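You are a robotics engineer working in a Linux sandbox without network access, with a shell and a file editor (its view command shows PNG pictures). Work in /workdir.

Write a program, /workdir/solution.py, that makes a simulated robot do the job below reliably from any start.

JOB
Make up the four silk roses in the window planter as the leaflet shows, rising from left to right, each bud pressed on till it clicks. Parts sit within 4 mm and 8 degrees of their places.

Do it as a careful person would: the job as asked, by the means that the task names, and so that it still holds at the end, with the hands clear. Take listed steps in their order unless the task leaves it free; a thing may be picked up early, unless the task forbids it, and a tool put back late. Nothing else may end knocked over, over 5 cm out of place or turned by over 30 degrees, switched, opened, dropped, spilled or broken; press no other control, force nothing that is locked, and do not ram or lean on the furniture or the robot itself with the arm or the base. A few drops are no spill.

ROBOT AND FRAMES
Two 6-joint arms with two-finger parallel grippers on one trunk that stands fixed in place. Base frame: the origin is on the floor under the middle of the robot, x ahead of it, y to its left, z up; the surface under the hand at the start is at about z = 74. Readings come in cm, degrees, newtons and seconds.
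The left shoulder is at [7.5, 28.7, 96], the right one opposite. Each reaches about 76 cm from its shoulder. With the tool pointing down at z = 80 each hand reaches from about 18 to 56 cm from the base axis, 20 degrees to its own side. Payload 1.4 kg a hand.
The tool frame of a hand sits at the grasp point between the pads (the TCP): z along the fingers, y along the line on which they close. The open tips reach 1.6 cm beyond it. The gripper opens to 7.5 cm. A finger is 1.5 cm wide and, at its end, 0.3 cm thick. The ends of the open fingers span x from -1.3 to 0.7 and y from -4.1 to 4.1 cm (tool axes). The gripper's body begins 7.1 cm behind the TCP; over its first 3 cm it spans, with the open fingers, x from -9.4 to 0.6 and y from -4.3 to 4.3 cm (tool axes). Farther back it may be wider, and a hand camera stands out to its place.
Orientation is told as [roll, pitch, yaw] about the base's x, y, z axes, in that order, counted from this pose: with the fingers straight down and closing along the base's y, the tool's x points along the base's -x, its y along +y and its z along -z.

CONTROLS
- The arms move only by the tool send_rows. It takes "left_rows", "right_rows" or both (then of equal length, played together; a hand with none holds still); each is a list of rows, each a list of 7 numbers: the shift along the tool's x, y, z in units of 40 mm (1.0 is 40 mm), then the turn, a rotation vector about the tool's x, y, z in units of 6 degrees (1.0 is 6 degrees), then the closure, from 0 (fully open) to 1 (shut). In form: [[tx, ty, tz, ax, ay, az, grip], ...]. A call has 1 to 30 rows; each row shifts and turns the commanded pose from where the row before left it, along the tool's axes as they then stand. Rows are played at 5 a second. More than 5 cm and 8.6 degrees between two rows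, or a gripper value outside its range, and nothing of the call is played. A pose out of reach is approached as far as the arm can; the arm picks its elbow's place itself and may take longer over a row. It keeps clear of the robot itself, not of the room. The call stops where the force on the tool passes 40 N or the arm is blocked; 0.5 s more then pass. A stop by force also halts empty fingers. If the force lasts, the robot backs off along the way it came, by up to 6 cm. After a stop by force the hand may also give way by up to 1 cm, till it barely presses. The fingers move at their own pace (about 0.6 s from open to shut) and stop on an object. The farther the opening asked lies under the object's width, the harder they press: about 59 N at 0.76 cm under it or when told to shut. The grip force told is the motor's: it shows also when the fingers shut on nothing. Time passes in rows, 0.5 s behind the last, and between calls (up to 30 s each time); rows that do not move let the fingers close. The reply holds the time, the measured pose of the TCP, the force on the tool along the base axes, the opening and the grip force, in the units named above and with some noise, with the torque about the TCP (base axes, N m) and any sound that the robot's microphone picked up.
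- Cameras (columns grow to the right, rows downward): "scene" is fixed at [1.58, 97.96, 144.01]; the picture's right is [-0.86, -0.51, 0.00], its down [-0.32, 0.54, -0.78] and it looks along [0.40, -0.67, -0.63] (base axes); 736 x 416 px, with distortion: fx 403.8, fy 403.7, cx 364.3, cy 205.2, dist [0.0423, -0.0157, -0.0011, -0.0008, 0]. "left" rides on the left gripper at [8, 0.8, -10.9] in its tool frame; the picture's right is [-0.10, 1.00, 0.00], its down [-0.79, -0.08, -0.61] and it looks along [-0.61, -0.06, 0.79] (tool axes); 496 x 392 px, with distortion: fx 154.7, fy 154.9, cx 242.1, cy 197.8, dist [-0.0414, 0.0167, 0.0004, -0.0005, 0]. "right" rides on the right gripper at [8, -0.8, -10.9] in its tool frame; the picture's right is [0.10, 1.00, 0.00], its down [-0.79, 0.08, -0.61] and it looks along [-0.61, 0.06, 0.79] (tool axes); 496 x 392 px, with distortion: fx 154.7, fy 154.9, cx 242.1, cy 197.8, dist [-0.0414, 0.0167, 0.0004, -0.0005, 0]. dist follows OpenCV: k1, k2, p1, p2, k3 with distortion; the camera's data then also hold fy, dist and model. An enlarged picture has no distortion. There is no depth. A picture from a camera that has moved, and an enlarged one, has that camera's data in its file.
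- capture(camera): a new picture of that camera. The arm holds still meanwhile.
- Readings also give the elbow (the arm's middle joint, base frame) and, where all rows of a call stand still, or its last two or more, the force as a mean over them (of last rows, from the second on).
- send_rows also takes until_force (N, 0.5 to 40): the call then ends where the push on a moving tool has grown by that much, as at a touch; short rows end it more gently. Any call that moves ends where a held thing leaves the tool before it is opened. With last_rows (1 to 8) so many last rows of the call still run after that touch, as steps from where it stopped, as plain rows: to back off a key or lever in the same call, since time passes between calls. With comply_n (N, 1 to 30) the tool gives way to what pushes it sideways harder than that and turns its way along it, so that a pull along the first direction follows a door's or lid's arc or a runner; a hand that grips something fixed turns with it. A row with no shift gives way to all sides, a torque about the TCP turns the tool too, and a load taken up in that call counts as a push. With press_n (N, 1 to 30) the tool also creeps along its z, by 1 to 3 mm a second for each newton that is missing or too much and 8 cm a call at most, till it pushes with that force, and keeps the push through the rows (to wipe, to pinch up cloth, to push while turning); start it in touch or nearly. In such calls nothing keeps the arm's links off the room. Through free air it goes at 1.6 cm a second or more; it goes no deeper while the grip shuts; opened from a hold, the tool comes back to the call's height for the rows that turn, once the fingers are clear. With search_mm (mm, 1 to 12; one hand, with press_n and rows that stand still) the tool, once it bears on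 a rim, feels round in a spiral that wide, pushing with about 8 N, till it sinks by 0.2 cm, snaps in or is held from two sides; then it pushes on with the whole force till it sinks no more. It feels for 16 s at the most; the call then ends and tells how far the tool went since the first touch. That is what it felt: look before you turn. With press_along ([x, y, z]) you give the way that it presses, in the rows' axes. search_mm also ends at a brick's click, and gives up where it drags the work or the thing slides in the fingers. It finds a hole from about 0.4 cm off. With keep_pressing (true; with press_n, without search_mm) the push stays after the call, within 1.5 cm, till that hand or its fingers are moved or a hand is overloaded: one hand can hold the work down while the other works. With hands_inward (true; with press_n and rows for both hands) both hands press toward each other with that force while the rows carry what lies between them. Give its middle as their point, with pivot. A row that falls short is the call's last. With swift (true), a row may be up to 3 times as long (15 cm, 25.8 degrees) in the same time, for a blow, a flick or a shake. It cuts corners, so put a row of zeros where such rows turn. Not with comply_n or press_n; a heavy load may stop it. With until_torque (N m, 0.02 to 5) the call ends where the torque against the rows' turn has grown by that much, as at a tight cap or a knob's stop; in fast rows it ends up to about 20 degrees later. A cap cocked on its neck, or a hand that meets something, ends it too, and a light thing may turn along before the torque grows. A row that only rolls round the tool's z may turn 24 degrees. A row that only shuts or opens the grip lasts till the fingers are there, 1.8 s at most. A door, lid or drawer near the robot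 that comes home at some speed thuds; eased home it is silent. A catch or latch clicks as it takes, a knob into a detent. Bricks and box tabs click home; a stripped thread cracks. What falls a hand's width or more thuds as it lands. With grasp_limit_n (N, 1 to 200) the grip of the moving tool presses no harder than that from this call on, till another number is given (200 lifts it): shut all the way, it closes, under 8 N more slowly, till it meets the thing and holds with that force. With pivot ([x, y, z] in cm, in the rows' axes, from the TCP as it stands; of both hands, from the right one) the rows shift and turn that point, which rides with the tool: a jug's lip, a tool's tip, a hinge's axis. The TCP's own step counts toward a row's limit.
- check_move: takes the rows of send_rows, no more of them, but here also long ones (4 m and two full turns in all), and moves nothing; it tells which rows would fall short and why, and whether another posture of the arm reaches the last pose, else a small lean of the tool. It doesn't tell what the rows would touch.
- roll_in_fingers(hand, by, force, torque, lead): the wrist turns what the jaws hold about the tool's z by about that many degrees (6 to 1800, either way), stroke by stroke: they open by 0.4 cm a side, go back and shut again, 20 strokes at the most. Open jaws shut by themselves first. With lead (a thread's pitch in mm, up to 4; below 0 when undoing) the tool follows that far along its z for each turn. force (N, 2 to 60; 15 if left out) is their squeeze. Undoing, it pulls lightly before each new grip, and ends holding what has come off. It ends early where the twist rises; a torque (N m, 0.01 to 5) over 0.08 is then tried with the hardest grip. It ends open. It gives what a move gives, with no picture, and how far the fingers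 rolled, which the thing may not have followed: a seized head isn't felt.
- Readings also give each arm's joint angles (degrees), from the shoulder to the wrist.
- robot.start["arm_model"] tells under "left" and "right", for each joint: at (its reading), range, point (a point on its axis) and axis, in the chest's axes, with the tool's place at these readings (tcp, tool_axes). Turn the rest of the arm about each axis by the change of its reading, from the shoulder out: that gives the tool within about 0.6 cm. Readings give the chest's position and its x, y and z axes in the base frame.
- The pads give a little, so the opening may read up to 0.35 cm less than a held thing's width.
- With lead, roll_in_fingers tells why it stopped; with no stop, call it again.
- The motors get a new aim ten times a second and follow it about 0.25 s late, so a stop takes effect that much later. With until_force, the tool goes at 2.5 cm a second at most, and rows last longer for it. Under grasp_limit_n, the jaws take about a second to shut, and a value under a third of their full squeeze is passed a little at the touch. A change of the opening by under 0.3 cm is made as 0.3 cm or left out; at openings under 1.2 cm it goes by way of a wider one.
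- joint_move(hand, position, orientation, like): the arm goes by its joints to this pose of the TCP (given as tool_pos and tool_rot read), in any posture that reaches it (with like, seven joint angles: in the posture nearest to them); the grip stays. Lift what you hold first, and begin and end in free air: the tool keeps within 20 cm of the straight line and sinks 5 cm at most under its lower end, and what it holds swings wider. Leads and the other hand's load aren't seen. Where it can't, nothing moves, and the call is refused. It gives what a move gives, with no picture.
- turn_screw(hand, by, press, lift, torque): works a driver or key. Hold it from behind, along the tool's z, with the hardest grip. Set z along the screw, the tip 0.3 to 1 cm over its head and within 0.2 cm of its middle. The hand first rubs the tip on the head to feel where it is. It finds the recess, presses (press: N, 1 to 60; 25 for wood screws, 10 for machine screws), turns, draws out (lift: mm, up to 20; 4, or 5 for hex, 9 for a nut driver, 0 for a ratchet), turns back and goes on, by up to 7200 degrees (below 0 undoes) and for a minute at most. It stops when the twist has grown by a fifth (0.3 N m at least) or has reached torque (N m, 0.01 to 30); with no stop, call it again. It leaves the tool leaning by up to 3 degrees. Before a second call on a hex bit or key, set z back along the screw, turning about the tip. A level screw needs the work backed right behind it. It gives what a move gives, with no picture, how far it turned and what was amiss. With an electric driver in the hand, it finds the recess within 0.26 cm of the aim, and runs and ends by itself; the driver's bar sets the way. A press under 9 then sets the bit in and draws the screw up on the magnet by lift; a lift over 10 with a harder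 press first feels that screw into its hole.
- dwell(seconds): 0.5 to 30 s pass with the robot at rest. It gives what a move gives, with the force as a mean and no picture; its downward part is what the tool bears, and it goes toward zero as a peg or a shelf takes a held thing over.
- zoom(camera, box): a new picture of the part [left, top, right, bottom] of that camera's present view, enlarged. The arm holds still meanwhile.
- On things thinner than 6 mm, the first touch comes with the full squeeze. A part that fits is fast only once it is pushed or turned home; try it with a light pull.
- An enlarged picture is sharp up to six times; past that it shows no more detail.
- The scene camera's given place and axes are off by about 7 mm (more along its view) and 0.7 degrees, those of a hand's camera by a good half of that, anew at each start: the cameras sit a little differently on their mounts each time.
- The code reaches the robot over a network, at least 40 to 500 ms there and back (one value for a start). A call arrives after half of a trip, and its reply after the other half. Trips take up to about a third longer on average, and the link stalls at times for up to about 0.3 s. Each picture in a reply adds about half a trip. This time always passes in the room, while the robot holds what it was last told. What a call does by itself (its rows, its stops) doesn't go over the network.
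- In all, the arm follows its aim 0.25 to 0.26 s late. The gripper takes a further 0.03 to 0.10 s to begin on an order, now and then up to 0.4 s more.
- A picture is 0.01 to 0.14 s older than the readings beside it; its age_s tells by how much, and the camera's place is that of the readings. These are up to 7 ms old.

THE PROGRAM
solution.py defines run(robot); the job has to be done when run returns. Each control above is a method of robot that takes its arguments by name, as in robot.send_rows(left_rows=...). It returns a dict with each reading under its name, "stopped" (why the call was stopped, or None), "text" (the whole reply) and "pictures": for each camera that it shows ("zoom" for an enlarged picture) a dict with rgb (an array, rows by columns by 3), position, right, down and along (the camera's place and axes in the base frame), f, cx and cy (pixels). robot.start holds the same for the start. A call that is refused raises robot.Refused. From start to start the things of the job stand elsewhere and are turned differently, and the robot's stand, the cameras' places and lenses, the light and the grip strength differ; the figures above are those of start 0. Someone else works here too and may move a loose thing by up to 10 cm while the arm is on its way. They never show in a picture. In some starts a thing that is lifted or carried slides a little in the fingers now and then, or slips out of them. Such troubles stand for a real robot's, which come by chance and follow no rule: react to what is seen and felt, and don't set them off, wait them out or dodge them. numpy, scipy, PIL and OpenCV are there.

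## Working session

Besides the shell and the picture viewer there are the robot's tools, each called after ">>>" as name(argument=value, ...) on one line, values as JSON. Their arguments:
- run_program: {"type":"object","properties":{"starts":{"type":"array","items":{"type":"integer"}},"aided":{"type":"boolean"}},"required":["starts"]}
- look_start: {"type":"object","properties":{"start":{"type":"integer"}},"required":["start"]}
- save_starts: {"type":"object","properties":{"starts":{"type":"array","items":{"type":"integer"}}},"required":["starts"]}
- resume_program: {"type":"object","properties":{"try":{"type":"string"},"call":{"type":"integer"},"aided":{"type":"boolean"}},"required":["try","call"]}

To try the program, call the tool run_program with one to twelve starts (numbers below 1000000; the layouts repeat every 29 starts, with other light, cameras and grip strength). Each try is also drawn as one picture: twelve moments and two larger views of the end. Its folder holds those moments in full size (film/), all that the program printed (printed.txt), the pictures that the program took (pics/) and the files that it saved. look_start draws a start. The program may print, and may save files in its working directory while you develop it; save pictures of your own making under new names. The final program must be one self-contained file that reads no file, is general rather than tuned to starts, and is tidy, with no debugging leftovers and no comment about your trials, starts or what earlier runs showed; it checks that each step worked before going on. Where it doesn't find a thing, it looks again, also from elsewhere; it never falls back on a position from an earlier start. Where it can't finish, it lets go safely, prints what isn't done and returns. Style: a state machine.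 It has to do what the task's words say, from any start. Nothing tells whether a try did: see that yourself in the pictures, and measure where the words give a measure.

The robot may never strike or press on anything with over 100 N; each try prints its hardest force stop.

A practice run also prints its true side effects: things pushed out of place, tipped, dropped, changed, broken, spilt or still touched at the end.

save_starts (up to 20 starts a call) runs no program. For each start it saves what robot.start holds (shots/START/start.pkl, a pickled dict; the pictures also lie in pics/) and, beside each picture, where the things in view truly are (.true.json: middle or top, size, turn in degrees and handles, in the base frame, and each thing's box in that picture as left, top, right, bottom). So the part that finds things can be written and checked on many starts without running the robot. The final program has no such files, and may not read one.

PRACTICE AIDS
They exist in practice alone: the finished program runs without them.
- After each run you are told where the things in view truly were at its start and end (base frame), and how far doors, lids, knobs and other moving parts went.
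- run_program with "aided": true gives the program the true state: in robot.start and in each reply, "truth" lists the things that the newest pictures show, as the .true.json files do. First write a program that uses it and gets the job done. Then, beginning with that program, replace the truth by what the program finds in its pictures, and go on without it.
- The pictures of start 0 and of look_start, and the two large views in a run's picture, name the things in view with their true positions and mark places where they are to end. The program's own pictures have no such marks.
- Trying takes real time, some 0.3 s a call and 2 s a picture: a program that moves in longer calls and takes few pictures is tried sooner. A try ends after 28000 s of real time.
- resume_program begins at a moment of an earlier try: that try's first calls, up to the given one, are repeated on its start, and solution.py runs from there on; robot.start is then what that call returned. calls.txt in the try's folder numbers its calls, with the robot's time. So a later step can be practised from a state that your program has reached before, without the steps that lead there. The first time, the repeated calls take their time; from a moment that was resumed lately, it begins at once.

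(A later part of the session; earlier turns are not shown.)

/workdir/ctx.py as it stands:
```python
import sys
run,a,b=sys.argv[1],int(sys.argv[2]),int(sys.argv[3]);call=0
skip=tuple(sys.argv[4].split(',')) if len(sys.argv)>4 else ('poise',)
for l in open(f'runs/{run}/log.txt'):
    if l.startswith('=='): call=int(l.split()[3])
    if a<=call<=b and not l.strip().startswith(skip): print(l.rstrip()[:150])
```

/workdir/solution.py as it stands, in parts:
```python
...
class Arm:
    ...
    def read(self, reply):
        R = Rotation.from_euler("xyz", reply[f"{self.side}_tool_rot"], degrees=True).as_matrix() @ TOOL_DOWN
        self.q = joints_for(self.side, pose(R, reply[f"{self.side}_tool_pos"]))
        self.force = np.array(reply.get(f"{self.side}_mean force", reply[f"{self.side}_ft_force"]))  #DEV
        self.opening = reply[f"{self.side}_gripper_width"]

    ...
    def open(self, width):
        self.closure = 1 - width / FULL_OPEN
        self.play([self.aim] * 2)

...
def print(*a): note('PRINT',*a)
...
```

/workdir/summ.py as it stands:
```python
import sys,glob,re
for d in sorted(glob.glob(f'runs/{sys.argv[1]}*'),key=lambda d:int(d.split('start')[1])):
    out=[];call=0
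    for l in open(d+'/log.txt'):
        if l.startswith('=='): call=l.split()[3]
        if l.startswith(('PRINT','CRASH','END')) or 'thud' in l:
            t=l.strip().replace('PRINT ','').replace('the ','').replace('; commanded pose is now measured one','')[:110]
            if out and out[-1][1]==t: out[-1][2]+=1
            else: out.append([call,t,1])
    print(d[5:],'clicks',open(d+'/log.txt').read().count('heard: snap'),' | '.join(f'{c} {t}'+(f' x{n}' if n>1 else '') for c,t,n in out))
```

>>> run_program(starts=[53,54,55,56,57,74,73,59,62,64,66,68])

```text
start 53: the program ran to its end; ended at 1238 s after 605 calls; force stops 0; side effects: posy bud0 is still touched; picture: runs/023_start53/film.png
truly, at the start (base frame, cm): window planter middle [52.1, 24.6, 76.5], turned -94.0 degrees; short rose stem middle [60.5, 54.9, 81.4], turned -58.0 degrees; leaf sprig middle [41.2, 70.9, 75.0], turned 126.0 degrees; rose calyx middle [32.7, 20.2, 74.8], turned -152.0 degrees; yellow petal ring middle [67.9, -0.9, 75.2], turned -80.0 degrees; middle rose stem middle [55.8, 62.6, 82.4], turned -58.0 degrees; leaf sprig middle [62.0, 41.9, 76.0], turned -10.0 degrees; rose calyx middle [32.9, 60.5, 74.8], turned -49.0 degrees; pink petal ring middle [30.3, -0.8, 75.2], turned 161.0 degrees; tall rose stem middle [62.9, 51.1, 83.4], turned -58.0 degrees; leaf sprig middle [40.7, 50.4, 77.2], turned -5.0 degrees; rose calyx middle [41.7, 20.1, 74.8], turned 128.0 degrees; red petal ring middle [47.6, 1.9, 75.2], turned 0.0 degrees; tallest rose stem middle [58.2, 58.7, 84.4], turned -58.0 degrees; leaf sprig middle [30.5, 42.3, 76.0], turned 13.0 degrees; rose calyx middle [56.9, 3.6, 74.8], turned 41.0 degrees
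truly, at the end (base frame, cm): window planter middle [52.1, 24.6, 76.5], turned -94.0 degrees; short rose stem middle [53.0, 36.6, 82.0], turned -42.0 degrees; leaf sprig middle [51.2, 12.6, 89.2], turned 136.0 degrees; rose calyx middle [52.3, 28.4, 88.0], turned -125.0 degrees; yellow petal ring middle [53.0, 36.5, 88.0], turned -36.0 degrees; middle rose stem middle [52.4, 28.6, 83.0], turned -69.0 degrees; leaf sprig middle [51.8, 20.6, 87.2], turned -45.0 degrees; rose calyx middle [51.9, 20.5, 90.0], turned -65.0 degrees; pink petal ring middle [52.5, 28.6, 90.0], turned -86.0 degrees; tall rose stem middle [51.8, 20.6, 84.0], turned -67.0 degrees; leaf sprig middle [53.0, 36.6, 83.2], turned -44.0 degrees; rose calyx middle [51.2, 12.8, 92.0], turned 103.0 degrees; red petal ring middle [51.9, 20.6, 92.0], turned 25.0 degrees; tallest rose stem middle [51.2, 12.6, 85.0], turned -102.0 degrees; leaf sprig middle [52.5, 28.6, 85.2], turned -44.0 degrees; rose calyx middle [53.1, 36.7, 86.0], turned 63.0 degrees

start 54: the program ran to its end; ended at 555 s after 245 calls; force stops 0; side effects: none; picture: runs/023_start54/film.png
truly, at the start (base frame, cm): window planter middle [52.5, 21.9, 76.5], turned -73.0 degrees; short rose stem middle [52.5, 50.0, 81.4], turned -82.0 degrees; leaf sprig middle [35.7, 55.8, 77.2], turned 151.0 degrees; rose calyx middle [36.9, 12.8, 74.8], turned -178.0 degrees; yellow petal ring middle [46.0, -17.8, 75.2], turned -102.0 degrees; middle rose stem middle [51.3, 58.9, 82.4], turned -82.0 degrees; leaf sprig middle [24.1, 38.2, 76.0], turned 29.0 degrees; rose calyx middle [37.1, 36.8, 74.8], turned 5.0 degrees; pink petal ring middle [48.2, -8.2, 75.2], turned -31.0 degrees; tall rose stem middle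 [53.1, 45.6, 83.4], turned -82.0 degrees; leaf sprig middle [44.4, 64.3, 76.0], turned -4.0 degrees; rose calyx middle [27.2, 48.2, 74.8], turned -64.0 degrees; red petal ring middle [48.7, 0.9, 75.2], turned 2.0 degrees; tallest rose stem middle [51.9, 54.5, 84.4], turned -82.0 degrees; leaf sprig middle [61.3, 54.3, 76.0], turned -12.0 degrees; rose calyx middle [37.3, 21.0, 74.8], turned 109.0 degrees
truly, at the end (base frame, cm): window planter middle [52.5, 21.9, 76.5], turned -73.0 degrees; short rose stem middle [48.9, 33.4, 82.0], turned -132.0 degrees; leaf sprig middle [35.7, 55.8, 77.2], turned 151.0 degrees; rose calyx middle [36.9, 12.8, 74.8], turned -178.0 degrees; yellow petal ring middle [46.0, -17.8, 75.2], turned -102.0 degrees; middle rose stem middle [51.3, 25.7, 83.0], turned -108.0 degrees; leaf sprig middle [24.1, 38.2, 76.0], turned 29.0 degrees; rose calyx middle [37.1, 36.8, 74.8], turned 5.0 degrees; pink petal ring middle [48.2, -8.2, 75.2], turned -31.0 degrees; tall rose stem middle [53.6, 18.1, 84.0], turned -108.0 degrees; leaf sprig middle [48.9, 33.4, 83.2], turned 2.0 degrees; rose calyx middle [27.2, 48.2, 74.8], turned -64.0 degrees; red petal ring middle [48.7, 0.9, 75.2], turned 2.0 degrees; tallest rose stem middle [56.0, 10.4, 85.0], turned -133.0 degrees; leaf sprig middle [61.3, 54.3, 76.0], turned -12.0 degrees; rose calyx middle [37.3, 21.0, 74.8], turned 109.0 degrees

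start 55: the program ran to its end; ended at 1052 s after 452 calls; force stops 0; side effects: none; picture: runs/023_start55/film.png
truly, at the start (base frame, cm): window planter middle [42.7, 19.3, 76.5], turned -90.0 degrees; short rose stem middle [45.8, 48.5, 81.4], turned -91.0 degrees; leaf sprig middle [21.1, 52.7, 76.0], turned 38.0 degrees; rose calyx middle [52.3, 40.0, 74.8], turned 79.0 degrees; yellow petal ring middle [46.7, -4.5, 75.2], turned 96.0 degrees; middle rose stem middle [46.0, 57.5, 82.4], turned -91.0 degrees; leaf sprig middle [45.3, 65.3, 76.0], turned 101.0 degrees; rose calyx middle [53.9, 4.7, 74.8], turned -47.0 degrees; pink petal ring middle [38.2, -22.3, 75.2], turned -121.0 degrees; tall rose stem middle [45.7, 44.0, 83.4], turned -91.0 degrees; leaf sprig middle [39.7, 50.0, 76.0], turned -1.0 degrees; rose calyx middle [41.6, -11.0, 74.8], turned -7.0 degrees; red petal ring middle [50.3, -25.3, 75.2], turned 174.0 degrees; tallest rose stem middle [45.9, 53.0, 84.4], turned -91.0 degrees; leaf sprig middle [54.8, 58.3, 76.0], turned -140.0 degrees; rose calyx middle [33.3, 28.0, 74.8], turned 170.0 degrees
truly, at the end (base frame, cm): window planter middle [42.7, 19.3, 76.5], turned -90.0 degrees; short rose stem middle [42.7, 31.3, 82.0], turned -51.0 degrees; leaf sprig middle [42.8, 15.3, 87.2], turned -40.0 degrees; rose calyx middle [52.3, 40.0, 74.8], turned 79.0 degrees; yellow petal ring middle [46.7, -4.5, 75.2], turned 96.0 degrees; middle rose stem middle [42.7, 23.3, 83.0], turned -85.0 degrees; leaf sprig middle [42.7, 7.4, 89.2], turned 15.0 degrees; rose calyx middle [53.9, 4.7, 74.8], turned -47.0 degrees; pink petal ring middle [38.2, -22.3, 75.2], turned -121.0 degrees; tall rose stem middle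 [42.7, 15.3, 84.0], turned -178.0 degrees; leaf sprig middle [42.7, 31.3, 83.2], turned -40.0 degrees; rose calyx middle [41.6, -11.0, 74.8], turned -7.0 degrees; red petal ring middle [50.3, -25.3, 75.2], turned 174.0 degrees; tallest rose stem middle [42.8, 7.3, 85.0], turned -169.0 degrees; leaf sprig middle [42.7, 23.3, 85.2], turned 141.0 degrees; rose calyx middle [33.3, 28.0, 74.8], turned 170.0 degrees

start 56: the program ran to its end; ended at 1871 s after 893 calls; force stops 0; side effects: posy bud0 is still touched; picture: runs/023_start56/film.png
truly, at the start (base frame, cm): window planter middle [46.8, 20.7, 76.5], turned -92.0 degrees; short rose stem middle [54.6, 46.8, 81.4], turned -89.0 degrees; leaf sprig middle [34.1, 42.7, 76.0], turned 111.0 degrees; rose calyx middle [33.1, 52.4, 74.8], turned 21.0 degrees; yellow petal ring middle [68.6, -16.3, 75.2], turned 164.0 degrees; middle rose stem middle [54.5, 55.8, 82.4], turned -89.0 degrees; leaf sprig middle [64.6, 59.6, 76.0], turned 22.0 degrees; rose calyx middle [31.1, -2.6, 74.8], turned 109.0 degrees; pink petal ring middle [48.9, -3.6, 75.2], turned -165.0 degrees; tall rose stem middle [54.6, 42.3, 83.4], turned -89.0 degrees; leaf sprig middle [48.0, 58.7, 75.3], turned 74.0 degrees; rose calyx middle [30.0, 17.9, 74.8], turned -85.0 degrees; red petal ring middle [42.5, -32.7, 75.2], turned -79.0 degrees; tallest rose stem middle [54.6, 51.3, 84.4], turned -89.0 degrees; leaf sprig middle [43.6, 67.8, 76.0], turned -102.0 degrees; rose calyx middle [36.7, 26.2, 76.0], turned 59.0 degrees
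truly, at the end (base frame, cm): window planter middle [46.8, 20.7, 76.5], turned -92.0 degrees; short rose stem middle [47.1, 32.7, 82.0], turned -127.0 degrees; leaf sprig middle [46.9, 24.7, 85.2], turned 137.0 degrees; rose calyx middle [46.7, 16.5, 90.0], turned -109.0 degrees; yellow petal ring middle [47.0, 32.8, 88.0], turned -172.0 degrees; middle rose stem middle [46.9, 24.7, 83.0], turned -109.0 degrees; leaf sprig middle [46.7, 16.7, 87.2], turned -41.0 degrees; rose calyx middle [46.9, 32.8, 86.0], turned 162.0 degrees; pink petal ring middle [46.9, 24.7, 90.0], turned -149.0 degrees; tall rose stem middle [46.7, 16.7, 84.0], turned -120.0 degrees; leaf sprig middle [46.5, 8.7, 89.2], turned -46.0 degrees; rose calyx middle [47.0, 24.6, 88.0], turned -63.0 degrees; red petal ring middle [46.7, 16.7, 92.0], turned -87.0 degrees; tallest rose stem middle [46.5, 8.7, 85.0], turned -142.0 degrees; leaf sprig middle [47.1, 32.7, 83.2], turned 133.0 degrees; rose calyx middle [46.5, 8.9, 92.0], turned 104.0 degrees

start 57: the program ran to its end; ended at 1450 s after 639 calls; force stops 0; side effects: posy bud0 is still touched; picture: runs/023_start57/film.png
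truly, at the start (base frame, cm): window planter middle [41.4, 28.9, 76.5], turned -90.0 degrees; short rose stem middle [44.6, 58.7, 81.4], turned -86.0 degrees; leaf sprig middle [34.3, 49.0, 77.2], turned 70.0 degrees; rose calyx middle [51.1, 47.1, 74.8], turned -70.0 degrees; yellow petal ring middle [44.3, 4.9, 75.2], turned 87.0 degrees; middle rose stem middle [44.0, 67.7, 82.4], turned -86.0 degrees; leaf sprig middle [30.0, 78.4, 76.0], turned -41.0 degrees; rose calyx middle [32.5, 28.3, 74.8], turned -29.0 degrees; pink petal ring middle [30.7, -19.8, 75.2], turned 144.0 degrees; tall rose stem middle [45.0, 54.2, 83.4], turned -86.0 degrees; leaf sprig middle [24.6, 59.7, 76.0], turned 128.0 degrees; rose calyx middle [20.9, 23.7, 74.8], turned 35.0 degrees; red petal ring middle [51.3, 14.0, 75.2], turned -149.0 degrees; tallest rose stem middle [44.3, 63.2, 84.4], turned -86.0 degrees; leaf sprig middle [50.5, 34.1, 76.0], turned 177.0 degrees; rose calyx middle [18.4, 12.8, 74.8], turned -176.0 degrees
truly, at the end (base frame, cm): window planter middle [41.4, 28.9, 76.5], turned -90.0 degrees; short rose stem middle [41.5, 40.9, 82.0], turned -57.0 degrees; leaf sprig middle [41.5, 40.9, 83.2], turned -40.0 degrees; rose calyx middle [41.7, 40.7, 86.0], turned -36.0 degrees; yellow petal ring middle [41.6, 40.9, 88.0], turned 131.0 degrees; middle rose stem middle [41.4, 32.9, 83.0], turned -72.0 degrees; leaf sprig middle [41.4, 32.9, 85.2], turned -41.0 degrees; rose calyx middle [41.5, 32.7, 88.0], turned -50.0 degrees; pink petal ring middle [41.4, 32.9, 90.0], turned -171.0 degrees; tall rose stem middle [41.3, 24.9, 84.0], turned -108.0 degrees; leaf sprig middle [41.3, 24.9, 87.2], turned 140.0 degrees; rose calyx middle [41.3, 25.0, 90.0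], turned 120.0 degrees; red petal ring middle [41.3, 24.9, 92.0], turned 174.0 degrees; rose calyx middle [41.3, 17.0, 92.0], turned 61.0 degrees; purple petal ring middle [41.3, 16.9, 94.0], turned -102.0 degrees; yellow rose bud middle [41.6, 40.9, 89.2], turned -177.0 degrees

start 74: the program ran to its end; ended at 433 s after 232 calls; force stops 0; side effects: none; picture: runs/023_start74/film.png
truly, at the start (base frame, cm): window planter middle [41.1, 20.2, 76.5], turned -92.0 degrees; short rose stem middle [52.5, 44.7, 81.4], turned -89.0 degrees; leaf sprig middle [36.8, 69.1, 76.0], turned 131.0 degrees; rose calyx middle [25.8, 52.9, 74.8], turned 170.0 degrees; yellow petal ring middle [51.8, -7.6, 75.2], turned 70.0 degrees; middle rose stem middle [52.3, 53.7, 82.4], turned -89.0 degrees; leaf sprig middle [54.0, 66.7, 76.0], turned 2.0 degrees; rose calyx middle [57.4, 26.3, 74.8], turned -86.0 degrees; pink petal ring middle [54.8, 3.3, 75.2], turned -161.0 degrees; tall rose stem middle [52.6, 40.2, 83.4], turned -89.0 degrees; leaf sprig middle [60.4, 51.9, 76.0], turned 170.0 degrees; rose calyx middle [25.8, 24.2, 74.8], turned 12.0 degrees; red petal ring middle [23.9, -0.8, 75.2], turned 91.0 degrees; tallest rose stem middle [52.4, 49.2, 84.4], turned -89.0 degrees; leaf sprig middle [35.8, 51.0, 77.2], turned -82.0 degrees; rose calyx middle [59.5, 14.5, 74.8], turned 144.0 degrees
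truly, at the end (base frame, cm): window planter middle [41.1, 20.2, 76.5], turned -92.0 degrees; short rose stem middle [41.5, 32.2, 82.0], turned -145.0 degrees; leaf sprig middle [41.5, 32.2, 83.2], turned 123.0 degrees; rose calyx middle [25.8, 52.9, 74.8], turned 170.0 degrees; yellow petal ring middle [51.8, -7.6, 75.2], turned 70.0 degrees; middle rose stem middle [41.3, 24.2, 83.0], turned -84.0 degrees; leaf sprig middle [54.0, 66.7, 76.0], turned 2.0 degrees; pink petal ring middle [54.8, 3.3, 75.2], turned -161.0 degrees; tall rose stem middle [41.0, 16.2, 84.0], turned -146.0 degrees; leaf sprig middle [60.4, 51.9, 76.0], turned 170.0 degrees; rose calyx middle [25.8, 24.2, 74.8], turned 12.0 degrees; red petal ring middle [23.9, -0.8, 75.2], turned 91.0 degrees; tallest rose stem middle [40.7, 8.2, 85.0], turned -146.0 degrees; leaf sprig middle [35.8, 51.0, 77.2], turned -82.0 degrees; rose calyx middle [59.5, 14.5, 74.8], turned 144.0 degrees; purple petal ring middle [55.6, -23.0, 75.2], turned -106.0 degrees

start 73: the program ran to its end; ended at 1346 s after 628 calls; force stops 0; side effects: posy bud0 is still touched; picture: runs/023_start73/film.png
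truly, at the start (base frame, cm): window planter middle [46.8, 19.5, 76.5], turned -95.0 degrees; short rose stem middle [53.6, 46.4, 81.4], turned -74.0 degrees; leaf sprig middle [50.8, 64.5, 76.0], turned 121.0 degrees; rose calyx middle [35.2, 35.9, 74.8], turned -2.0 degrees; yellow petal ring middle [57.8, 15.7, 75.2], turned 76.0 degrees; middle rose stem middle [51.0, 55.0, 82.4], turned -74.0 degrees; leaf sprig middle [38.3, 67.2, 75.0], turned 122.0 degrees; rose calyx middle [37.4, 25.0, 74.8], turned -123.0 degrees; pink petal ring middle [50.5, -31.4, 75.2], turned -142.0 degrees; tall rose stem middle [54.8, 42.1, 83.4], turned -74.0 degrees; leaf sprig middle [29.9, 51.8, 76.0], turned 149.0 degrees; rose calyx middle [27.0, 29.0, 74.8], turned 80.0 degrees; red petal ring middle [49.3, -18.0, 75.2], turned 159.0 degrees; tallest rose stem middle [52.3, 50.7, 84.4], turned -74.0 degrees; leaf sprig middle [31.6, 61.9, 76.0], turned -7.0 degrees; rose calyx middle [25.7, 34.9, 74.8], turned -28.0 degrees
truly, at the end (base frame, cm): window planter middle [46.8, 19.5, 76.5], turned -95.0 degrees; short rose stem middle [47.6, 31.4, 82.0], turned -66.0 degrees; leaf sprig middle [46.5, 15.5, 87.2], turned 135.0 degrees; rose calyx middle [47.1, 23.3, 88.0], turned -103.0 degrees; yellow petal ring middle [47.5, 31.4, 88.0], turned -165.0 degrees; middle rose stem middle [47.0, 23.5, 83.0], turned -79.0 degrees; leaf sprig middle [45.8, 7.6, 89.2], turned 134.0 degrees; rose calyx middle [46.4, 15.4, 90.0], turned -114.0 degrees; pink petal ring middle [47.1, 23.5, 90.0], turned -125.0 degrees; tall rose stem middle [46.4, 15.5, 84.0], turned -117.0 degrees; leaf sprig middle [47.1, 23.4, 85.2], turned 131.0 degrees; rose calyx middle [45.9, 7.4, 92.0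], turned -54.0 degrees; red petal ring middle [46.5, 15.5, 92.0], turned -134.0 degrees; tallest rose stem middle [45.8, 7.5, 85.0], turned -136.0 degrees; leaf sprig middle [47.6, 31.4, 83.2], turned -46.0 degrees; rose calyx middle [47.4, 31.3, 86.0], turned -126.0 degrees

start 59: the program ran to its end; ended at 1553 s after 665 calls; force stops 0; side effects: posy bud0 is still touched; picture: runs/023_start59/film.png
truly, at the start (base frame, cm): window planter middle [46.0, 23.8, 76.5], turned -94.0 degrees; short rose stem middle [56.1, 50.5, 81.4], turned -86.0 degrees; leaf sprig middle [24.9, 53.3, 76.0], turned 43.0 degrees; rose calyx middle [25.2, 5.1, 74.8], turned -77.0 degrees; yellow petal ring middle [58.1, -3.9, 75.2], turned 25.0 degrees; middle rose stem middle [55.4, 59.4, 82.4], turned -86.0 degrees; leaf sprig middle [51.2, 48.2, 75.0], turned 8.0 degrees; rose calyx middle [36.9, 13.2, 74.8], turned -92.0 degrees; pink petal ring middle [48.4, -18.9, 75.2], turned -126.0 degrees; tall rose stem middle [56.5, 46.0, 83.4], turned -86.0 degrees; leaf sprig middle [36.5, 71.1, 76.0], turned -90.0 degrees; rose calyx middle [46.3, 2.7, 74.8], turned -68.0 degrees; red petal ring middle [61.5, 17.3, 75.2], turned 165.0 degrees; tallest rose stem middle [55.8, 55.0, 84.4], turned -86.0 degrees; leaf sprig middle [55.7, 34.5, 76.0], turned 178.0 degrees; rose calyx middle [34.5, 46.4, 74.8], turned -49.0 degrees
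truly, at the end (base frame, cm): window planter middle [46.0, 23.8, 76.5], turned -94.0 degrees; short rose stem middle [46.9, 35.7, 82.0], turned -71.0 degrees; leaf sprig middle [46.4, 27.7, 85.2], turned -45.0 degrees; rose calyx middle [46.5, 27.8, 88.0], turned 19.0 degrees; yellow petal ring middle [46.9, 35.7, 88.0], turned 113.0 degrees; middle rose stem middle [46.3, 27.7, 83.0], turned -131.0 degrees; leaf sprig middle [45.1, 11.8, 89.2], turned 131.0 degrees; rose calyx middle [45.7, 19.6, 90.0], turned -65.0 degrees; pink petal ring middle [46.3, 27.7, 90.0], turned -35.0 degrees; tall rose stem middle [45.7, 19.8, 84.0], turned -108.0 degrees; leaf sprig middle [46.9, 35.7, 83.2], turned 135.0 degrees; rose calyx middle [47.0, 35.6, 86.0], turned -76.0 degrees; red petal ring middle [45.8, 19.8, 92.0], turned -146.0 degrees; tallest rose stem middle [45.1, 11.8, 85.0], turned -136.0 degrees; leaf sprig middle [45.7, 19.7, 87.2], turned 135.0 degrees; rose calyx middle [45.3, 11.7, 92.0], turned -23.0 degrees

start 62: the program ran to its end; ended at 1079 s after 518 calls; force stops 0; side effects: none; picture: runs/023_start62/film.png
truly, at the start (base frame, cm): window planter middle [52.6, 20.3, 76.5], turned 89.0 degrees; short rose stem middle [46.1, 53.0, 81.4], turned -92.0 degrees; leaf sprig middle [25.9, 57.6, 76.0], turned 147.0 degrees; rose calyx middle [23.9, 3.7, 74.8], turned 118.0 degrees; yellow petal ring middle [59.1, -7.6, 75.2], turned 43.0 degrees; middle rose stem middle [46.4, 62.0, 82.4], turned -92.0 degrees; leaf sprig middle [59.3, 58.8, 76.0], turned 178.0 degrees; rose calyx middle [23.3, 45.8, 74.8], turned 165.0 degrees; pink petal ring middle [42.6, -21.8, 75.2], turned -29.0 degrees; tall rose stem middle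 [45.9, 48.5, 83.4], turned -92.0 degrees; leaf sprig middle [43.6, 23.8, 76.0], turned -23.0 degrees; rose calyx middle [24.2, 19.2, 74.8], turned 155.0 degrees; red petal ring middle [55.2, -22.1, 75.2], turned -57.0 degrees; tallest rose stem middle [46.3, 57.5, 84.4], turned -92.0 degrees; leaf sprig middle [39.0, 67.3, 76.0], turned -11.0 degrees; rose calyx middle [35.6, 24.2, 76.0], turned 101.0 degrees
truly, at the end (base frame, cm): window planter middle [52.6, 20.3, 76.5], turned 89.0 degrees; short rose stem middle [52.9, 32.3, 82.0], turned -110.0 degrees; leaf sprig middle [52.6, 16.3, 87.2], turned 139.0 degrees; rose calyx middle [54.0, 8.7, 89.2], turned -6.0 degrees; yellow petal ring middle [59.1, -7.6, 75.2], turned 43.0 degrees; middle rose stem middle [52.7, 24.3, 83.0], turned -124.0 degrees; leaf sprig middle [52.5, 8.3, 89.2], turned 131.0 degrees; rose calyx middle [52.8, 24.5, 88.0], turned 47.0 degrees; pink petal ring middle [42.6, -21.8, 75.2], turned -29.0 degrees; tall rose stem middle [52.5, 16.3, 84.0], turned -122.0 degrees; leaf sprig middle [52.7, 24.3, 85.2], turned -41.0 degrees; rose calyx middle [52.8, 32.1, 86.0], turned -109.0 degrees; red petal ring middle [55.2, -22.1, 75.2], turned -57.0 degrees; tallest rose stem middle [52.5, 8.3, 85.0], turned -160.0 degrees; leaf sprig middle [52.9, 32.4, 83.2], turned -43.0 degrees; rose calyx middle [52.7, 16.4, 90.0], turned 32.0 degrees

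start 64: the program ran to its end; ended at 1519 s after 668 calls; force stops 0; side effects: posy bud0 is still touched; picture: runs/023_start64/film.png
truly, at the start (base frame, cm): window planter middle [45.9, 25.4, 76.5], turned -98.0 degrees; short rose stem middle [47.3, 52.2, 81.4], turned -82.0 degrees; leaf sprig middle [27.0, 52.8, 76.0], turned -10.0 degrees; rose calyx middle [27.0, 44.0, 74.8], turned 2.0 degrees; yellow petal ring middle [58.0, -20.3, 75.2], turned -118.0 degrees; middle rose stem middle [46.1, 61.1, 82.4], turned -82.0 degrees; leaf sprig middle [44.8, 69.5, 76.0], turned -98.0 degrees; rose calyx middle [23.4, 13.7, 74.8], turned -23.0 degrees; pink petal ring middle [47.8, -11.9, 75.2], turned 116.0 degrees; tall rose stem middle [48.0, 47.7, 83.4], turned -82.0 degrees; leaf sprig middle [59.6, 53.2, 76.0], turned 68.0 degrees; rose calyx middle [59.1, 33.8, 74.8], turned 8.0 degrees; red petal ring middle [48.7, -21.2, 75.2], turned -69.0 degrees; tallest rose stem middle [46.7, 56.6, 84.4], turned -82.0 degrees; leaf sprig middle [29.0, 68.3, 76.0], turned -93.0 degrees; rose calyx middle [55.6, 21.9, 74.8], turned -5.0 degrees
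truly, at the end (base frame, cm): window planter middle [45.9, 25.4, 76.5], turned -98.0 degrees; short rose stem middle [47.6, 37.3, 82.0], turned -118.0 degrees; leaf sprig middle [46.4, 29.3, 85.2], turned -48.0 degrees; rose calyx middle [46.4, 29.2, 88.0], turned -92.0 degrees; yellow petal ring middle [47.7, 37.3, 88.0], turned -30.0 degrees; middle rose stem middle [46.4, 29.4, 83.0], turned -84.0 degrees; leaf sprig middle [45.4, 21.5, 87.2], turned 132.0 degrees; rose calyx middle [44.1, 13.4, 92.0], turned -115.0 degrees; pink petal ring middle [46.5, 29.4, 90.0], turned 166.0 degrees; tall rose stem middle [45.3, 21.5, 84.0], turned -119.0 degrees; leaf sprig middle [44.2, 13.5, 89.2], turned -48.0 degrees; rose calyx middle [47.7, 37.2, 86.0], turned -74.0 degrees; red petal ring middle [45.3, 21.4, 92.0], turned -88.0 degrees; tallest rose stem middle [44.2, 13.5, 85.0], turned -144.0 degrees; leaf sprig middle [47.7, 37.3, 83.2], turned 133.0 degrees; rose calyx middle [45.4, 21.6, 90.0], turned 77.0 degrees

start 66: the program ran to its end; ended at 1451 s after 582 calls; force stops 0; side effects: posy bud0 is still touched; picture: runs/023_start66/film.png
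truly, at the start (base frame, cm): window planter middle [41.0, 25.0, 76.5], turned -90.0 degrees; short rose stem middle [48.3, 53.6, 81.4], turned -98.0 degrees; leaf sprig middle [50.5, 71.5, 76.0], turned -13.0 degrees; rose calyx middle [23.1, 49.0, 74.8], turned -78.0 degrees; yellow petal ring middle [58.3, 3.2, 75.2], turned 52.0 degrees; middle rose stem middle [49.6, 62.5, 82.4], turned -98.0 degrees; leaf sprig middle [38.8, 60.2, 76.0], turned -5.0 degrees; rose calyx middle [20.9, 37.9, 76.0], turned -73.0 degrees; pink petal ring middle [43.1, 0.9, 75.2], turned -110.0 degrees; tall rose stem middle [47.7, 49.1, 83.4], turned -98.0 degrees; leaf sprig middle [33.6, 39.3, 76.0], turned -2.0 degrees; rose calyx middle [33.7, 16.9, 74.8], turned 82.0 degrees; red petal ring middle [32.1, -26.9, 75.2], turned -132.0 degrees; tallest rose stem middle [49.0, 58.0, 84.4], turned -98.0 degrees; leaf sprig middle [56.4, 52.1, 76.0], turned 9.0 degrees; rose calyx middle [49.9, 28.3, 74.8], turned -135.0 degrees
truly, at the end (base frame, cm): window planter middle [41.0, 25.0, 76.5], turned -90.0 degrees; short rose stem middle [41.1, 37.0, 82.0], turned -41.0 degrees; leaf sprig middle [41.0, 20.9, 87.2], turned -40.0 degrees; rose calyx middle [41.1, 20.9, 90.0], turned -69.0 degrees; yellow petal ring middle [41.2, 37.1, 88.0], turned 36.0 degrees; middle rose stem middle [41.0, 29.0, 83.0], turned -154.0 degrees; leaf sprig middle [41.1, 37.0, 83.2], turned -38.0 degrees; rose calyx middle [41.2, 13.0, 92.0], turned 13.0 degrees; pink petal ring middle [41.0, 29.0, 90.0], turned -145.0 degrees; tall rose stem middle [41.0, 21.0, 84.0], turned -108.0 degrees; leaf sprig middle [41.0, 13.0, 89.2], turned -40.0 degrees; rose calyx middle [41.0, 29.1, 88.0],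 turned 94.0 degrees; red petal ring middle [41.0, 21.0, 92.0], turned -122.0 degrees; tallest rose stem middle [41.0, 13.0, 85.0], turned -153.0 degrees; leaf sprig middle [41.0, 29.0, 85.2], turned -41.0 degrees; rose calyx middle [41.3, 37.0, 86.0], turned -46.0 degrees

start 68: the program ran to its end; ended at 1255 s after 615 calls; force stops 0; side effects: posy bud0 is still touched; picture: runs/023_start68/film.png
truly, at the start (base frame, cm): window planter middle [54.4, 11.2, 76.5], turned -81.0 degrees; short rose stem middle [52.7, 36.8, 81.4], turned -75.0 degrees; leaf sprig middle [34.8, 29.0, 76.0], turned 108.0 degrees; rose calyx middle [31.3, 18.7, 74.8], turned -42.0 degrees; yellow petal ring middle [58.5, -11.4, 75.2], turned -33.0 degrees; middle rose stem middle [50.3, 45.5, 82.4], turned -75.0 degrees; leaf sprig middle [64.4, 43.4, 76.0], turned 119.0 degrees; rose calyx middle [34.9, 34.8, 74.8], turned -176.0 degrees; pink petal ring middle [30.6, -12.3, 75.2], turned 64.0 degrees; tall rose stem middle [53.8, 32.5, 83.4], turned -75.0 degrees; leaf sprig middle [39.4, 40.5, 77.2], turned 2.0 degrees; rose calyx middle [33.3, -22.2, 74.8], turned -101.0 degrees; red petal ring middle [52.2, -20.3, 75.2], turned -82.0 degrees; tallest rose stem middle [51.5, 41.1, 84.4], turned -75.0 degrees; leaf sprig middle [51.0, 57.4, 76.0], turned -44.0 degrees; rose calyx middle [43.4, 22.4, 74.8], turned -54.0 degrees
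truly, at the end (base frame, cm): window planter middle [54.4, 11.2, 76.5], turned -81.0 degrees; short rose stem middle [52.6, 23.0, 82.0], turned -108.0 degrees; leaf sprig middle [53.9, 15.1, 85.2], turned 148.0 degrees; rose calyx middle [52.6, 22.8, 86.0], turned -99.0 degrees; yellow petal ring middle [52.6, 23.0, 88.0], turned -11.0 degrees; middle rose stem middle [53.8, 15.2, 83.0], turned -121.0 degrees; leaf sprig middle [56.2, -0.7, 89.2], turned 149.0 degrees; rose calyx middle [54.9, 7.1, 90.0], turned -145.0 degrees; pink petal ring middle [53.9, 15.2, 90.0], turned 117.0 degrees; tall rose stem middle [55.0, 7.3, 84.0], turned -100.0 degrees; leaf sprig middle [55.0, 7.2, 87.2], turned -34.0 degrees; rose calyx middle [56.3, -0.8, 92.0], turned -87.0 degrees; red petal ring middle [55.0, 7.2, 92.0], turned -82.0 degrees; tallest rose stem middle [56.2, -0.7, 85.0], turned -108.0 degrees; leaf sprig middle [52.7, 23.0, 83.2], turned -31.0 degrees; rose calyx middle [53.8, 15.0, 88.0], turned -110.0 degrees
```

```bash
cd /workdir; for d in runs/023_*; do echo "## $d"; uniq -c $d/printed.txt | cut -c1-170 | tail -7; done; grep -n -A8 "def twist" src/50_world.py; cat dev/ed.py
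```

```text
## runs/023_start53
## runs/023_start54
## runs/023_start55
## runs/023_start56
## runs/023_start57
## runs/023_start59
## runs/023_start62
## runs/023_start64
## runs/023_start66
## runs/023_start68
## runs/023_start73
## runs/023_start74
415:    def twist(self, index, part, views):
416-        """How far a leafy part on this rose is turned from its place on the map; zero if the views don't tell."""
417-        skin, half = transform(part.T, part.shape.skin), np.pi / part.shape.leaves
418-        views = [self.clean(view, skin, [GREEN], [part, self.rose(index)[0]]) for view in views]
419-        by_spin = [[locate(part.pieces(), T, view, (0.01, 0.01, 0.15), reach=0.8) for view in views]
420-                   for T in part.T @ spun(np.arange(-half, half, 10 * DEG))]
421-        fit = max(max(by_spin, key=lambda fits: sum(fit.merit for fit in fits)), key=lambda fit: fit.merit)
422-        note('twist', fit, rotvec(fit.T[:3, :3] @ part.T[:3, :3].T)[2] / DEG, np.array([sum(f.merit for f in fits) for fits in trials]).round())  #DEV
423-        return rotvec(fit.T[:3, :3] @ part.T[:3, :3].T)[2] if fit.merit > 5 else 0.0
def sub(f,a,b,n=1):
    f='/workdir/src/'+[x for x in __import__('os').listdir('/workdir/src') if x.startswith(str(f))][0]
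    s=open(f).read();assert s.count(a)>=1,(f,a);assert n==0 or s.count(a)==1,('many',a);open(f,'w').write(s.replace(a,b))
def between(f,a,b,new):
    f='/workdir/src/'+[x for x in __import__('os').listdir('/workdir/src') if x.startswith(str(f))][0]
    s=open(f).read();i=s.index(a);j=s.index(b,i);open(f,'w').write(s[:i]+new+s[j:])
```

```bash
cd /workdir; for d in runs/023_*; do echo "## $d $(grep -h "Error" $d/log.txt | tail -1)"; done; python summ.py 023 | cut -c1-420
```

```text
## runs/023_start53 NameError: name 'trials' is not defined
## runs/023_start54 NameError: name 'trials' is not defined
## runs/023_start55 NameError: name 'trials' is not defined
## runs/023_start56 NameError: name 'trials' is not defined
## runs/023_start57 NameError: name 'trials' is not defined
## runs/023_start59 NameError: name 'trials' is not defined
## runs/023_start62 NameError: name 'trials' is not defined
## runs/023_start64 NameError: name 'trials' is not defined
## runs/023_start66 NameError: name 'trials' is not defined
## runs/023_start68 NameError: name 'trials' is not defined
## runs/023_start73 NameError: name 'trials' is not defined
## runs/023_start74 NameError: name 'trials' is not defined
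023_start53 clicks 1 603 CRASH Traceback (most recent call last): | 603 END done 16 t 1237.90 cpu 111.26
023_start54 clicks 0 238 check: leaf sprig doesn't show on its seat | 242 CRASH Traceback (most recent call last): | 242 END done 4 t 553.10 cpu 62.92
023_start55 clicks 0 260 pick: leaf sprig is no longer where it was | 366 aim: place for leaf sprig doesn't show x2 | 392 thread: leaf sprig is caught 6.8 cm above its seat | 445 check: leaf sprig doesn't show on its seat | 449 CRASH Traceback (most recent call last): | 449 END done 7 t 1051.80 cpu 271.27
023_start56 clicks 1 349 pick: fingers have missed calyx | 487 pick: yellow petal ring is no longer where it was | 569 thread: pink petal ring is caught 0.9 cm above its seat | 585 aim: pink petal ring doesn't show in hand x2 | 606 set_down: pink petal ring has not stayed as it was set down | 702 thread: pink petal ring is caught 0.7 cm above its seat | 718 aim: pink petal ring doesn't show in hand x2 | 738 set_down:
023_start57 clicks 1 200 pick: leaf sprig is no longer where it was | 637 CRASH Traceback (most recent call last): | 637 END done 16 t 1449.30 cpu 151.95
023_start59 clicks 1 205 pick: leaf sprig is no longer where it was | 331 set_down: leaf sprig has not stayed as it was set down | 506 pick: yellow petal ring is no longer where it was | 663 CRASH Traceback (most recent call last): | 663 END done 16 t 1552.00 cpu 154.98
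023_start62 clicks 0 169 thread: tall stem is caught 0.9 cm above its seat | 361 pick: fingers have missed calyx | 511 check: calyx doesn't show on its seat | 515 CRASH Traceback (most recent call last): | 515 END done 11 t 1078.80 cpu 97.24
023_start64 clicks 1 350 aim: calyx doesn't show in hand | 375 pick: calyx is no longer where it was | 666 CRASH Traceback (most recent call last): | 666 END done 16 t 1518.30 cpu 131.42
023_start66 clicks 1 580 CRASH Traceback (most recent call last): | 580 END done 16 t 1448.90 cpu 115.11
023_start68 clicks 1 455 set_down: yellow petal ring has not stayed as it was set down | 613 CRASH Traceback (most recent call last): | 613 END done 16 t 1255.00 cpu 116.64
023_start73 clicks 1 508 thread: pink petal ring is caught 1.7 cm above its seat | 626 CRASH Traceback (most recent call last): | 626 END done 16 t 1345.60 cpu 131.82
023_start74 clicks 0 225 check: leaf sprig doesn't show on its seat | 229 CRASH Traceback (most recent call last): | 229 END done 4 t 433.00 cpu 63.35
```

```bash
cd /workdir; sed -i 's/for fits in trials\]/for fits in by_spin]/' src/50_world.py; cat > dev/undef.py <<'E'
import sys,dis,builtins,types
for f in sys.argv[1:]:
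    code=compile(open(f).read(),f,'exec');g={'__name__':'__main__'};exec(code,g)
    def walk(c):
        for i in dis.get_instructions(c):
            if i.opname=='LOAD_GLOBAL' and i.argval not in g and not hasattr(builtins,i.argval): print('UNDEFINED',f,c.co_name,i.argval)
        for k in c.co_consts:
            if isinstance(k,types.CodeType): walk(k)
    walk(code)
E
echo 'python dev/undef.py solution.py' >> build.sh; ./build.sh final; ./build.sh; for a in "54 222 243" "74 208 230" "62 488 516"; do set -- $a; echo "#### $1"; python ctx.py 023_start$1 $2 $3 planter,confirm,poise,==| grep -v "^  \|Error" | cut -c1-170; done
```

```text
#### 54
 see <0.91 13.8/14.6 d0.14 #111> [-0.  0. -0.]
 see <0.92 8.6/8.9 d0.15 #112> [-0.16  0.01 -0.  ]
 measure <0.94 13.8/14.5 8.6/8.8 d0.03 #113>
hold [-0.4  -0.23 -0.24] at [-0.43 -0.07  0.58] 0.99
 pair <0.91 13.7/14.5 d0.13 #114> <0.95 8.7/8.7 d0.15 #115> [ 0.02  0.01 -0.01] [ 0.05 -0.02  0.07] sight [ 13.18   5.01 -13.85]
 pair <0.92 8.6/8.8 d0.14 #116> <0.95 10.6/10.6 d0.15 #117> [-0.16  0.02 -0.  ] [-0.2   0.04  0.11] sight [  1.08  25.46 -13.27]
 offset [-0.04 -0.05  0.15] res 0.00
aim off [-0.05 -0.14  0.32] 0.56
thread -0.70 [ 0.04 -0.06  0.02] [-1.8 -1.1  0.1]
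thread -1.30 [ 0.05 -0.11  0.08] [0.6 0.3 1.9]
thread -2.20 [ 0.07 -0.07  0.04] [0.3 0.2 1.1]
thread -4.20 [-0.04 -0.02  0.11] [ 0.8 -0.3  1.3]
thread -6.20 [0.02 0.03 0.14] [-0.2 -0.9  1. ]
thread -7.70 [0.06 0.03 0.21] [-0.9  0.7  3.5]
 pair <0.35 6.2/17.0 d0.15 #118> <0.91 5.1/5.1 d0.15 #119> [0.4  0.23 0.44] [0.05 0.09 0.12] sight [ 13.35   5.05 -14.43]
 see <0.39 8.0/19.7 d0.15 #120> [0.3  0.19 0.35]
sits None None
PRINT check: the leaf sprig doesn't show on its seat
viewpoint right 5.50 [-10.44 -24.78   7.82]
CRASH Traceback (most recent call last):

END done 4 t 553.10 cpu 62.92
#### 74
carry True [41.24 32.12 81.19] [-0. -0.  1.] [ -5.68  11.03 129.12  13.37 -27.   -38.56]
viewpoint right 3.58 [  5.4  -29.07   9.71]
 see <0.81 7.8/9.2 d0.14 #109> [-0.03 -0.02 -0.09]
 see <0.85 14.5/16.6 d0.15 #110> [0.2  0.06 0.01]
 measure <0.85 7.7/9.0 14.6/16.6 d0.03 #111>
hold [-0.23  3.46 -1.11] at [-0.34  0.12  0.85] 1.00
 pair <0.80 7.7/9.1 d0.14 #112> <0.94 8.8/8.8 d0.15 #113> [ 0.01  0.   -0.  ] [0.02 0.06 0.11] sight [ 10.27   8.01 -14.15]
 pair <0.86 14.6/16.5 d0.15 #114> <0.95 9.5/9.5 d0.15 #115> [0.2  0.06 0.01] [0.27 0.1  0.11] sight [ -5.42  29.01 -15.79]
 offset [0.06 0.1  0.05] res 0.00
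aim off [0.3  0.12 0.08] 3.79
thread -0.70 [ 0.1  -0.07 -0.04] [0.1 0.4 1. ]
thread -1.30 [ 0.17 -0.04 -0.07] [0.6 0.  1.4]
thread -2.20 [0.1  0.04 0.01] [ 0.1 -1.1  2.3]
thread -4.20 [ 0.18 -0.03 -0.  ] [0.2 0.2 2.1]
thread -6.20 [ 0.17 -0.09 -0.02] [1.9 0.7 0.9]
thread -7.70 [0.18 0.02 0.25] [-0.4  0.6  3.4]
 pair <0.39 5.3/13.4 d0.14 #116> <0.79 4.3/4.9 d0.15 #117> [ 0.24 -0.37 -0.03] [0.01 0.19 0.18] sight [ 10.14   8.02 -13.56]
 see <0.36 6.8/18.2 d0.15 #118> [ 0.28 -0.2   0.11]
sits None None
PRINT check: the leaf sprig doesn't show on its seat
viewpoint right 5.80 [  8.44 -28.39  12.34]
CRASH Traceback (most recent call last):

END done 4 t 433.00 cpu 63.35
#### 62
thread -0.70 [ 0.11 -0.02  0.71] [-0.6 -1.2 -1. ]
 tremble [0.34 0.11 0.51] [-4.2 -3.  -2.2]
thread -1.30 [0.38 0.13 0.6 ] [4.4 4.4 0.9]
 tremble [ 0.45  0.24 -0.07] [4.4 2.9 1.8]
thread -2.20 [0.34 0.21 0.53] [4.5 4.  1.4]
 tremble [0.4  0.13 0.44] [4.1 2.5 0.9]
thread -3.70 [0.4  0.2  0.71] [6.2 6.5 2.3]
 pair <0.43 2.4/5.1 d0.15 #305> <0.51 7.5/14.1 d0.13 #306> [-0.45 -0.71 -1.62] [-0.04  0.04  0.09] sight [ 11.08   8.31 -10.13]
 pair <0.16 1.4/8.3 d0.15 #307> <0.53 10.3/18.9 d0.15 #308> [-0.41 -0.31  0.4 ] [0.19 0.05 0.01] sight [  4.44 -21.2  -15.13]
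 see <0.40 4.7/11.2 d0.14 #309> [-0.64 -0.39 -1.46]
 see <0.23 3.0/12.5 d0.15 #310> [ 0.51  0.42 -0.52]
sits None None
PRINT check: the calyx doesn't show on its seat
viewpoint left 7.34 [-27.09   5.32   8.31]
CRASH Traceback (most recent call last):

END done 11 t 1078.80 cpu 97.24
```

```bash
cd /workdir; python ctx.py 023_start62 465 500 planter,confirm | cut -c1-170; echo '####### 56'; python ctx.py 023_start56 548 612 planter,poise | cut -c1-170
```

```text
== CHECK call 466 t 961 cpu 92 done 10
 pair <0.83 7.7/8.8 d0.13 #269> <0.95 23.6/24.3 d0.12 #270> [0.04 0.04 0.04] [0.05 0.09 0.04] sight [ 11.81  -5.33 -12.37]
 pair <0.85 7.5/8.4 d0.15 #271> <0.89 16.3/17.8 d0.14 #272> [-0.11  0.13 -0.05] [-0.16  0.13 -0.02] sight [ 23.33  18.09 -13.78]
 offset [ 0.01  0.06 -0.  ] res 0.00
 see <0.73 8.5/11.1 d0.13 #273> [0.04 0.04 0.03]
 see <0.76 8.4/10.6 d0.14 #274> [-0.12  0.11 -0.09]
 measure <0.77 8.5/11.0 8.5/10.7 d0.03 #275>
sits [ 0.01  0.06 -0.  ] [-0.1   0.09 -1.9 ]
== CHOOSE call 468 t 961 cpu 92 done 11
choose calyx [23.66  3.67 74.77] tilt 0.00 right 4.18
== PICK call 468 t 961 cpu 94 done 11
poise [-0.15  0.23 -0.03]
poise [-0.04  0.01 -0.01]
at grasp [-0.05 -0.08 -0.04]
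gripped 3.15 [0.2  0.28 0.1 ]
 see <0.94 8.7/8.7 d0.12 #280> [-0.32 -0.43  0.02]
 measure <0.94 8.7/8.8 d0.13 #281>
hold [-0.67 -0.96  0.47] at [-0.18  0.15  1.07] 3.15
== CARRY call 480 t 987 cpu 94 done 11
carry True [51.99  8.32 91.32] [0. 0. 1.] [40.9  42.53 65.48 24.63  4.82  4.8 ]
viewpoint left 4.13 [-4.78 21.49  8.39]
poise [-0.02  0.06 -0.24]
== AIM call 484 t 1002 cpu 95 done 11
slipped 0.00 0.00 0.00 <0.86 6.6/7.2 d0.18 #283>
 see <0.86 6.7/7.3 d0.13 #284> [ 0.02  0.02 -0.01]
 see <0.83 4.1/4.4 d0.15 #285> [-0.11 -0.02 -0.05]
 measure <0.79 7.0/9.1 4.2/4.6 d0.02 #286>
hold [2.92 4.8  2.  ] at [-0.25  0.2   1.21] 3.15
 pair <0.74 6.9/8.9 d0.13 #287> <0.87 9.8/10.7 d0.14 #288> [ 0.02  0.02 -0.02] [-0.04  0.07  0.08] sight [ 11.73   8.97 -10.49]
 pair <0.83 4.2/4.5 d0.15 #289> <0.94 8.9/9.0 d0.14 #290> [-0.11 -0.01 -0.05] [-0.02  0.06 -0.06] sight [  4.61 -21.24 -15.07]
 offset [0.07 0.15 0.01] res 0.01
aim off [0.08 0.04 0.29] 5.20
poise [-0.    0.07 -0.43]
poise [-0.12 -0.2  -0.28]
poise [0.06 0.07 0.32]
 see <0.80 7.2/8.5 d0.13 #291> [-0.06  0.05  0.22]
 see <0.55 2.5/4.0 d0.15 #292> [ 0.09  0.05 -0.07]
 measure <0.78 7.4/8.5 2.6/3.8 d0.03 #293>
hold [ -1.41 -11.56   1.09] at [-0.35  0.27  1.01] 3.09
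 pair <0.81 7.2/8.4 d0.12 #294> <0.91 10.0/10.5 d0.14 #295> [-0.01 -0.01  0.01] [-0.1   0.08  0.05] sight [11.85  8.98 -9.71]
 pair <0.60 2.6/3.8 d0.15 #296> <0.94 9.0/9.1 d0.14 #297> [ 0.09  0.05 -0.08] [ 0.01  0.07 -0.07] sight [  4.56 -21.25 -15.1 ]
 offset [-0.09  0.09  0.05] res 0.00
aim off [-0.3  -0.31 -0.51] 11.89
poise [ 0.08  0.02 -0.45]
poise [-0.17  0.03 -0.25]
poise [-0.07 -0.1   0.13]
 see <0.88 7.8/8.4 d0.12 #298> [ 0.   -0.02 -0.01]
 see <0.78 3.5/4.0 d0.15 #299> [-0.04  0.02 -0.13]
 measure <0.86 7.9/8.6 3.4/4.1 d0.02 #300>
hold [-2.61 -0.17 -0.77] at [-0.33  0.25  1.  ] 3.09
 pair <0.87 7.8/8.5 d0.12 #301> <0.88 11.0/12.0 d0.14 #302> [-0.01 -0.01  0.01] [-0.01  0.21  0.18] sight [ 11.69   8.88 -12.39]
 pair <0.78 3.5/4.0 d0.15 #303> <0.94 8.8/8.9 d0.14 #304> [-0.04  0.02 -0.14] [ 0.    0.06 -0.06] sight [  4.52 -21.21 -15.12]
 offset [0.   0.22 0.19] res 0.01
aim off [0.18 0.23 0.01] 1.64
poise [-0.19 -0.2  -0.13]
poise [-0.07  0.03 -0.27]
poise [-0.08  0.01  0.69]
== THREAD call 500 t 1042 cpu 96 done 11
thread -0.70 [ 0.11 -0.02  0.71] [-0.6 -1.2 -1. ]
 tremble [0.34 0.11 0.51] [-4.2 -3.  -2.2]
thread -1.30 [0.38 0.13 0.6 ] [4.4 4.4 0.9]
 tremble [ 0.45  0.24 -0.07] [4.4 2.9 1.8]
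thread -2.20 [0.34 0.21 0.53] [4.5 4.  1.4]
 tremble [0.4  0.13 0.44] [4.1 2.5 0.9]
thread -3.70 [0.4  0.2  0.71] [6.2 6.5 2.3]
####### 56
== CHOOSE call 549 t 1134 cpu 150 done 13
choose pink petal ring [48.56 -3.63 75.3 ] tilt 0.00 left 0.35
== PICK call 549 t 1134 cpu 150 done 13
confirm <0.96 15.2/15.3 d0.15 #317> [0.06 0.27 0.04]
confirm <0.96 14.9/15.0 d0.16 #318> [-0.06  0.01  0.02]
confirm <0.89 13.4/14.5 d0.17 #319> [-0.05 -0.   -0.14]
at grasp [0.16 0.15 0.02]
gripped 5.48 [0.   0.21 0.1 ]
 see <0.96 11.3/11.3 d0.14 #320> [0.2  0.14 0.02]
 measure <0.96 11.3/11.3 d0.14 #321>
hold [ 0.1  -0.29  0.06] at [-0.31  0.02  0.72] 5.48
== CARRY call 560 t 1156 cpu 151 done 13
carry True [46.77 24.62 88.85] [0. 0. 1.] [ -8.42  10.93 113.06  20.94  -2.79   0.36]
viewpoint right 4.43 [-23.38 -20.64   8.28]
== AIM call 564 t 1172 cpu 152 done 13
 see <0.92 10.8/11.2 d0.14 #323> [0.05 0.09 0.02]
 see <0.90 6.5/6.8 d0.15 #324> [-0.21  0.2  -0.04]
 measure <0.94 10.7/11.1 6.7/6.8 d0.08 #325>
hold [-0.57  0.8   0.34] at [-0.36  0.14  0.74] 5.48
 pair <0.92 10.8/11.2 d0.12 #326> <0.96 17.6/17.7 d0.13 #327> [ 0.02 -0.02 -0.01] [-0.01 -0.02  0.04] sight [ 13.11  -1.99 -12.46]
 pair <0.92 6.7/6.8 d0.15 #328> <0.94 16.6/17.1 d0.15 #329> [-0.22  0.18 -0.03] [-0.25  0.27  0.04] sight [ 23.53  20.6  -13.76]
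 offset [-0.12  0.02  0.13] res 0.00
aim off [-0.17 -0.06  0.14] 1.07
== THREAD call 569 t 1182 cpu 152 done 13
thread -0.70 [ 0.71 -0.12  0.65] [ 0.  -0.8  3.3]
 tremble [ 0.73 -0.07  0.67] [0.4 0.6 1.3]
thread -1.30 [ 1.13 -0.14  1.14] [-0.2  0.2  3.5]
 tremble [ 0.79 -0.18  0.91] [-1.4  0.2  1.5]
thread -2.10 [ 1.27 -0.2   1.23] [1.7 0.5 3.4]
 tremble [ 1.19 -0.14  1.17] [3.  0.2 1.9]
PRINT thread: the pink petal ring is caught 0.9 cm above its seat
== RECOVER call 575 t 1196 cpu 152 done 13
== CARRY call 580 t 1200 cpu 152 done 13
carry True [46.77 24.62 88.85] [0. 0. 1.] [ -8.32  10.31 114.23  19.57  -2.18   0.13]
viewpoint right 6.36 [-17.07 -19.16   6.38]
== AIM call 585 t 1218 cpu 153 done 13
 see <0.50 5.8/11.0 d0.15 #333> [ 0.23 -0.77  0.84]
 see <0.24 2.2/8.6 d0.15 #334> [-0.1  -0.09 -0.77]
PRINT aim: the pink petal ring doesn't show in the hand
== RECOVER call 587 t 1218 cpu 153 done 13
== CARRY call 592 t 1221 cpu 153 done 13
carry True [46.77 24.62 88.85] [0. 0. 1.] [ -8.32  10.31 114.23  19.57  -2.18   0.13]
viewpoint right 8.72 [  3.82 -29.54   7.34]
== AIM call 597 t 1239 cpu 154 done 13
 see <0.47 5.5/11.2 d0.15 #338> [0.34 0.58 0.67]
 see <0.34 3.3/9.1 d0.15 #339> [-0.22 -0.16 -0.93]
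PRINT aim: the pink petal ring doesn't show in the hand
== RECOVER call 599 t 1239 cpu 154 done 13
== CARRY call 604 t 1242 cpu 154 done 13
carry False [47.95 -1.5  74.  ] [0. 0. 1.] [-40.94  49.84  88.3    9.73 -18.28 -23.66]
== SET_DOWN call 606 t 1257 cpu 159 done 13
down -0.30 0.65 [-3.8  2.5  4.9]
down -0.60 0.95 [-2.7  3.8  5. ]
confirm <0.13 2.1/15.3 d0.25 #342> [-0.25  0.18 -0.07]
PRINT set_down: the pink petal ring has not stayed as it was set down
```

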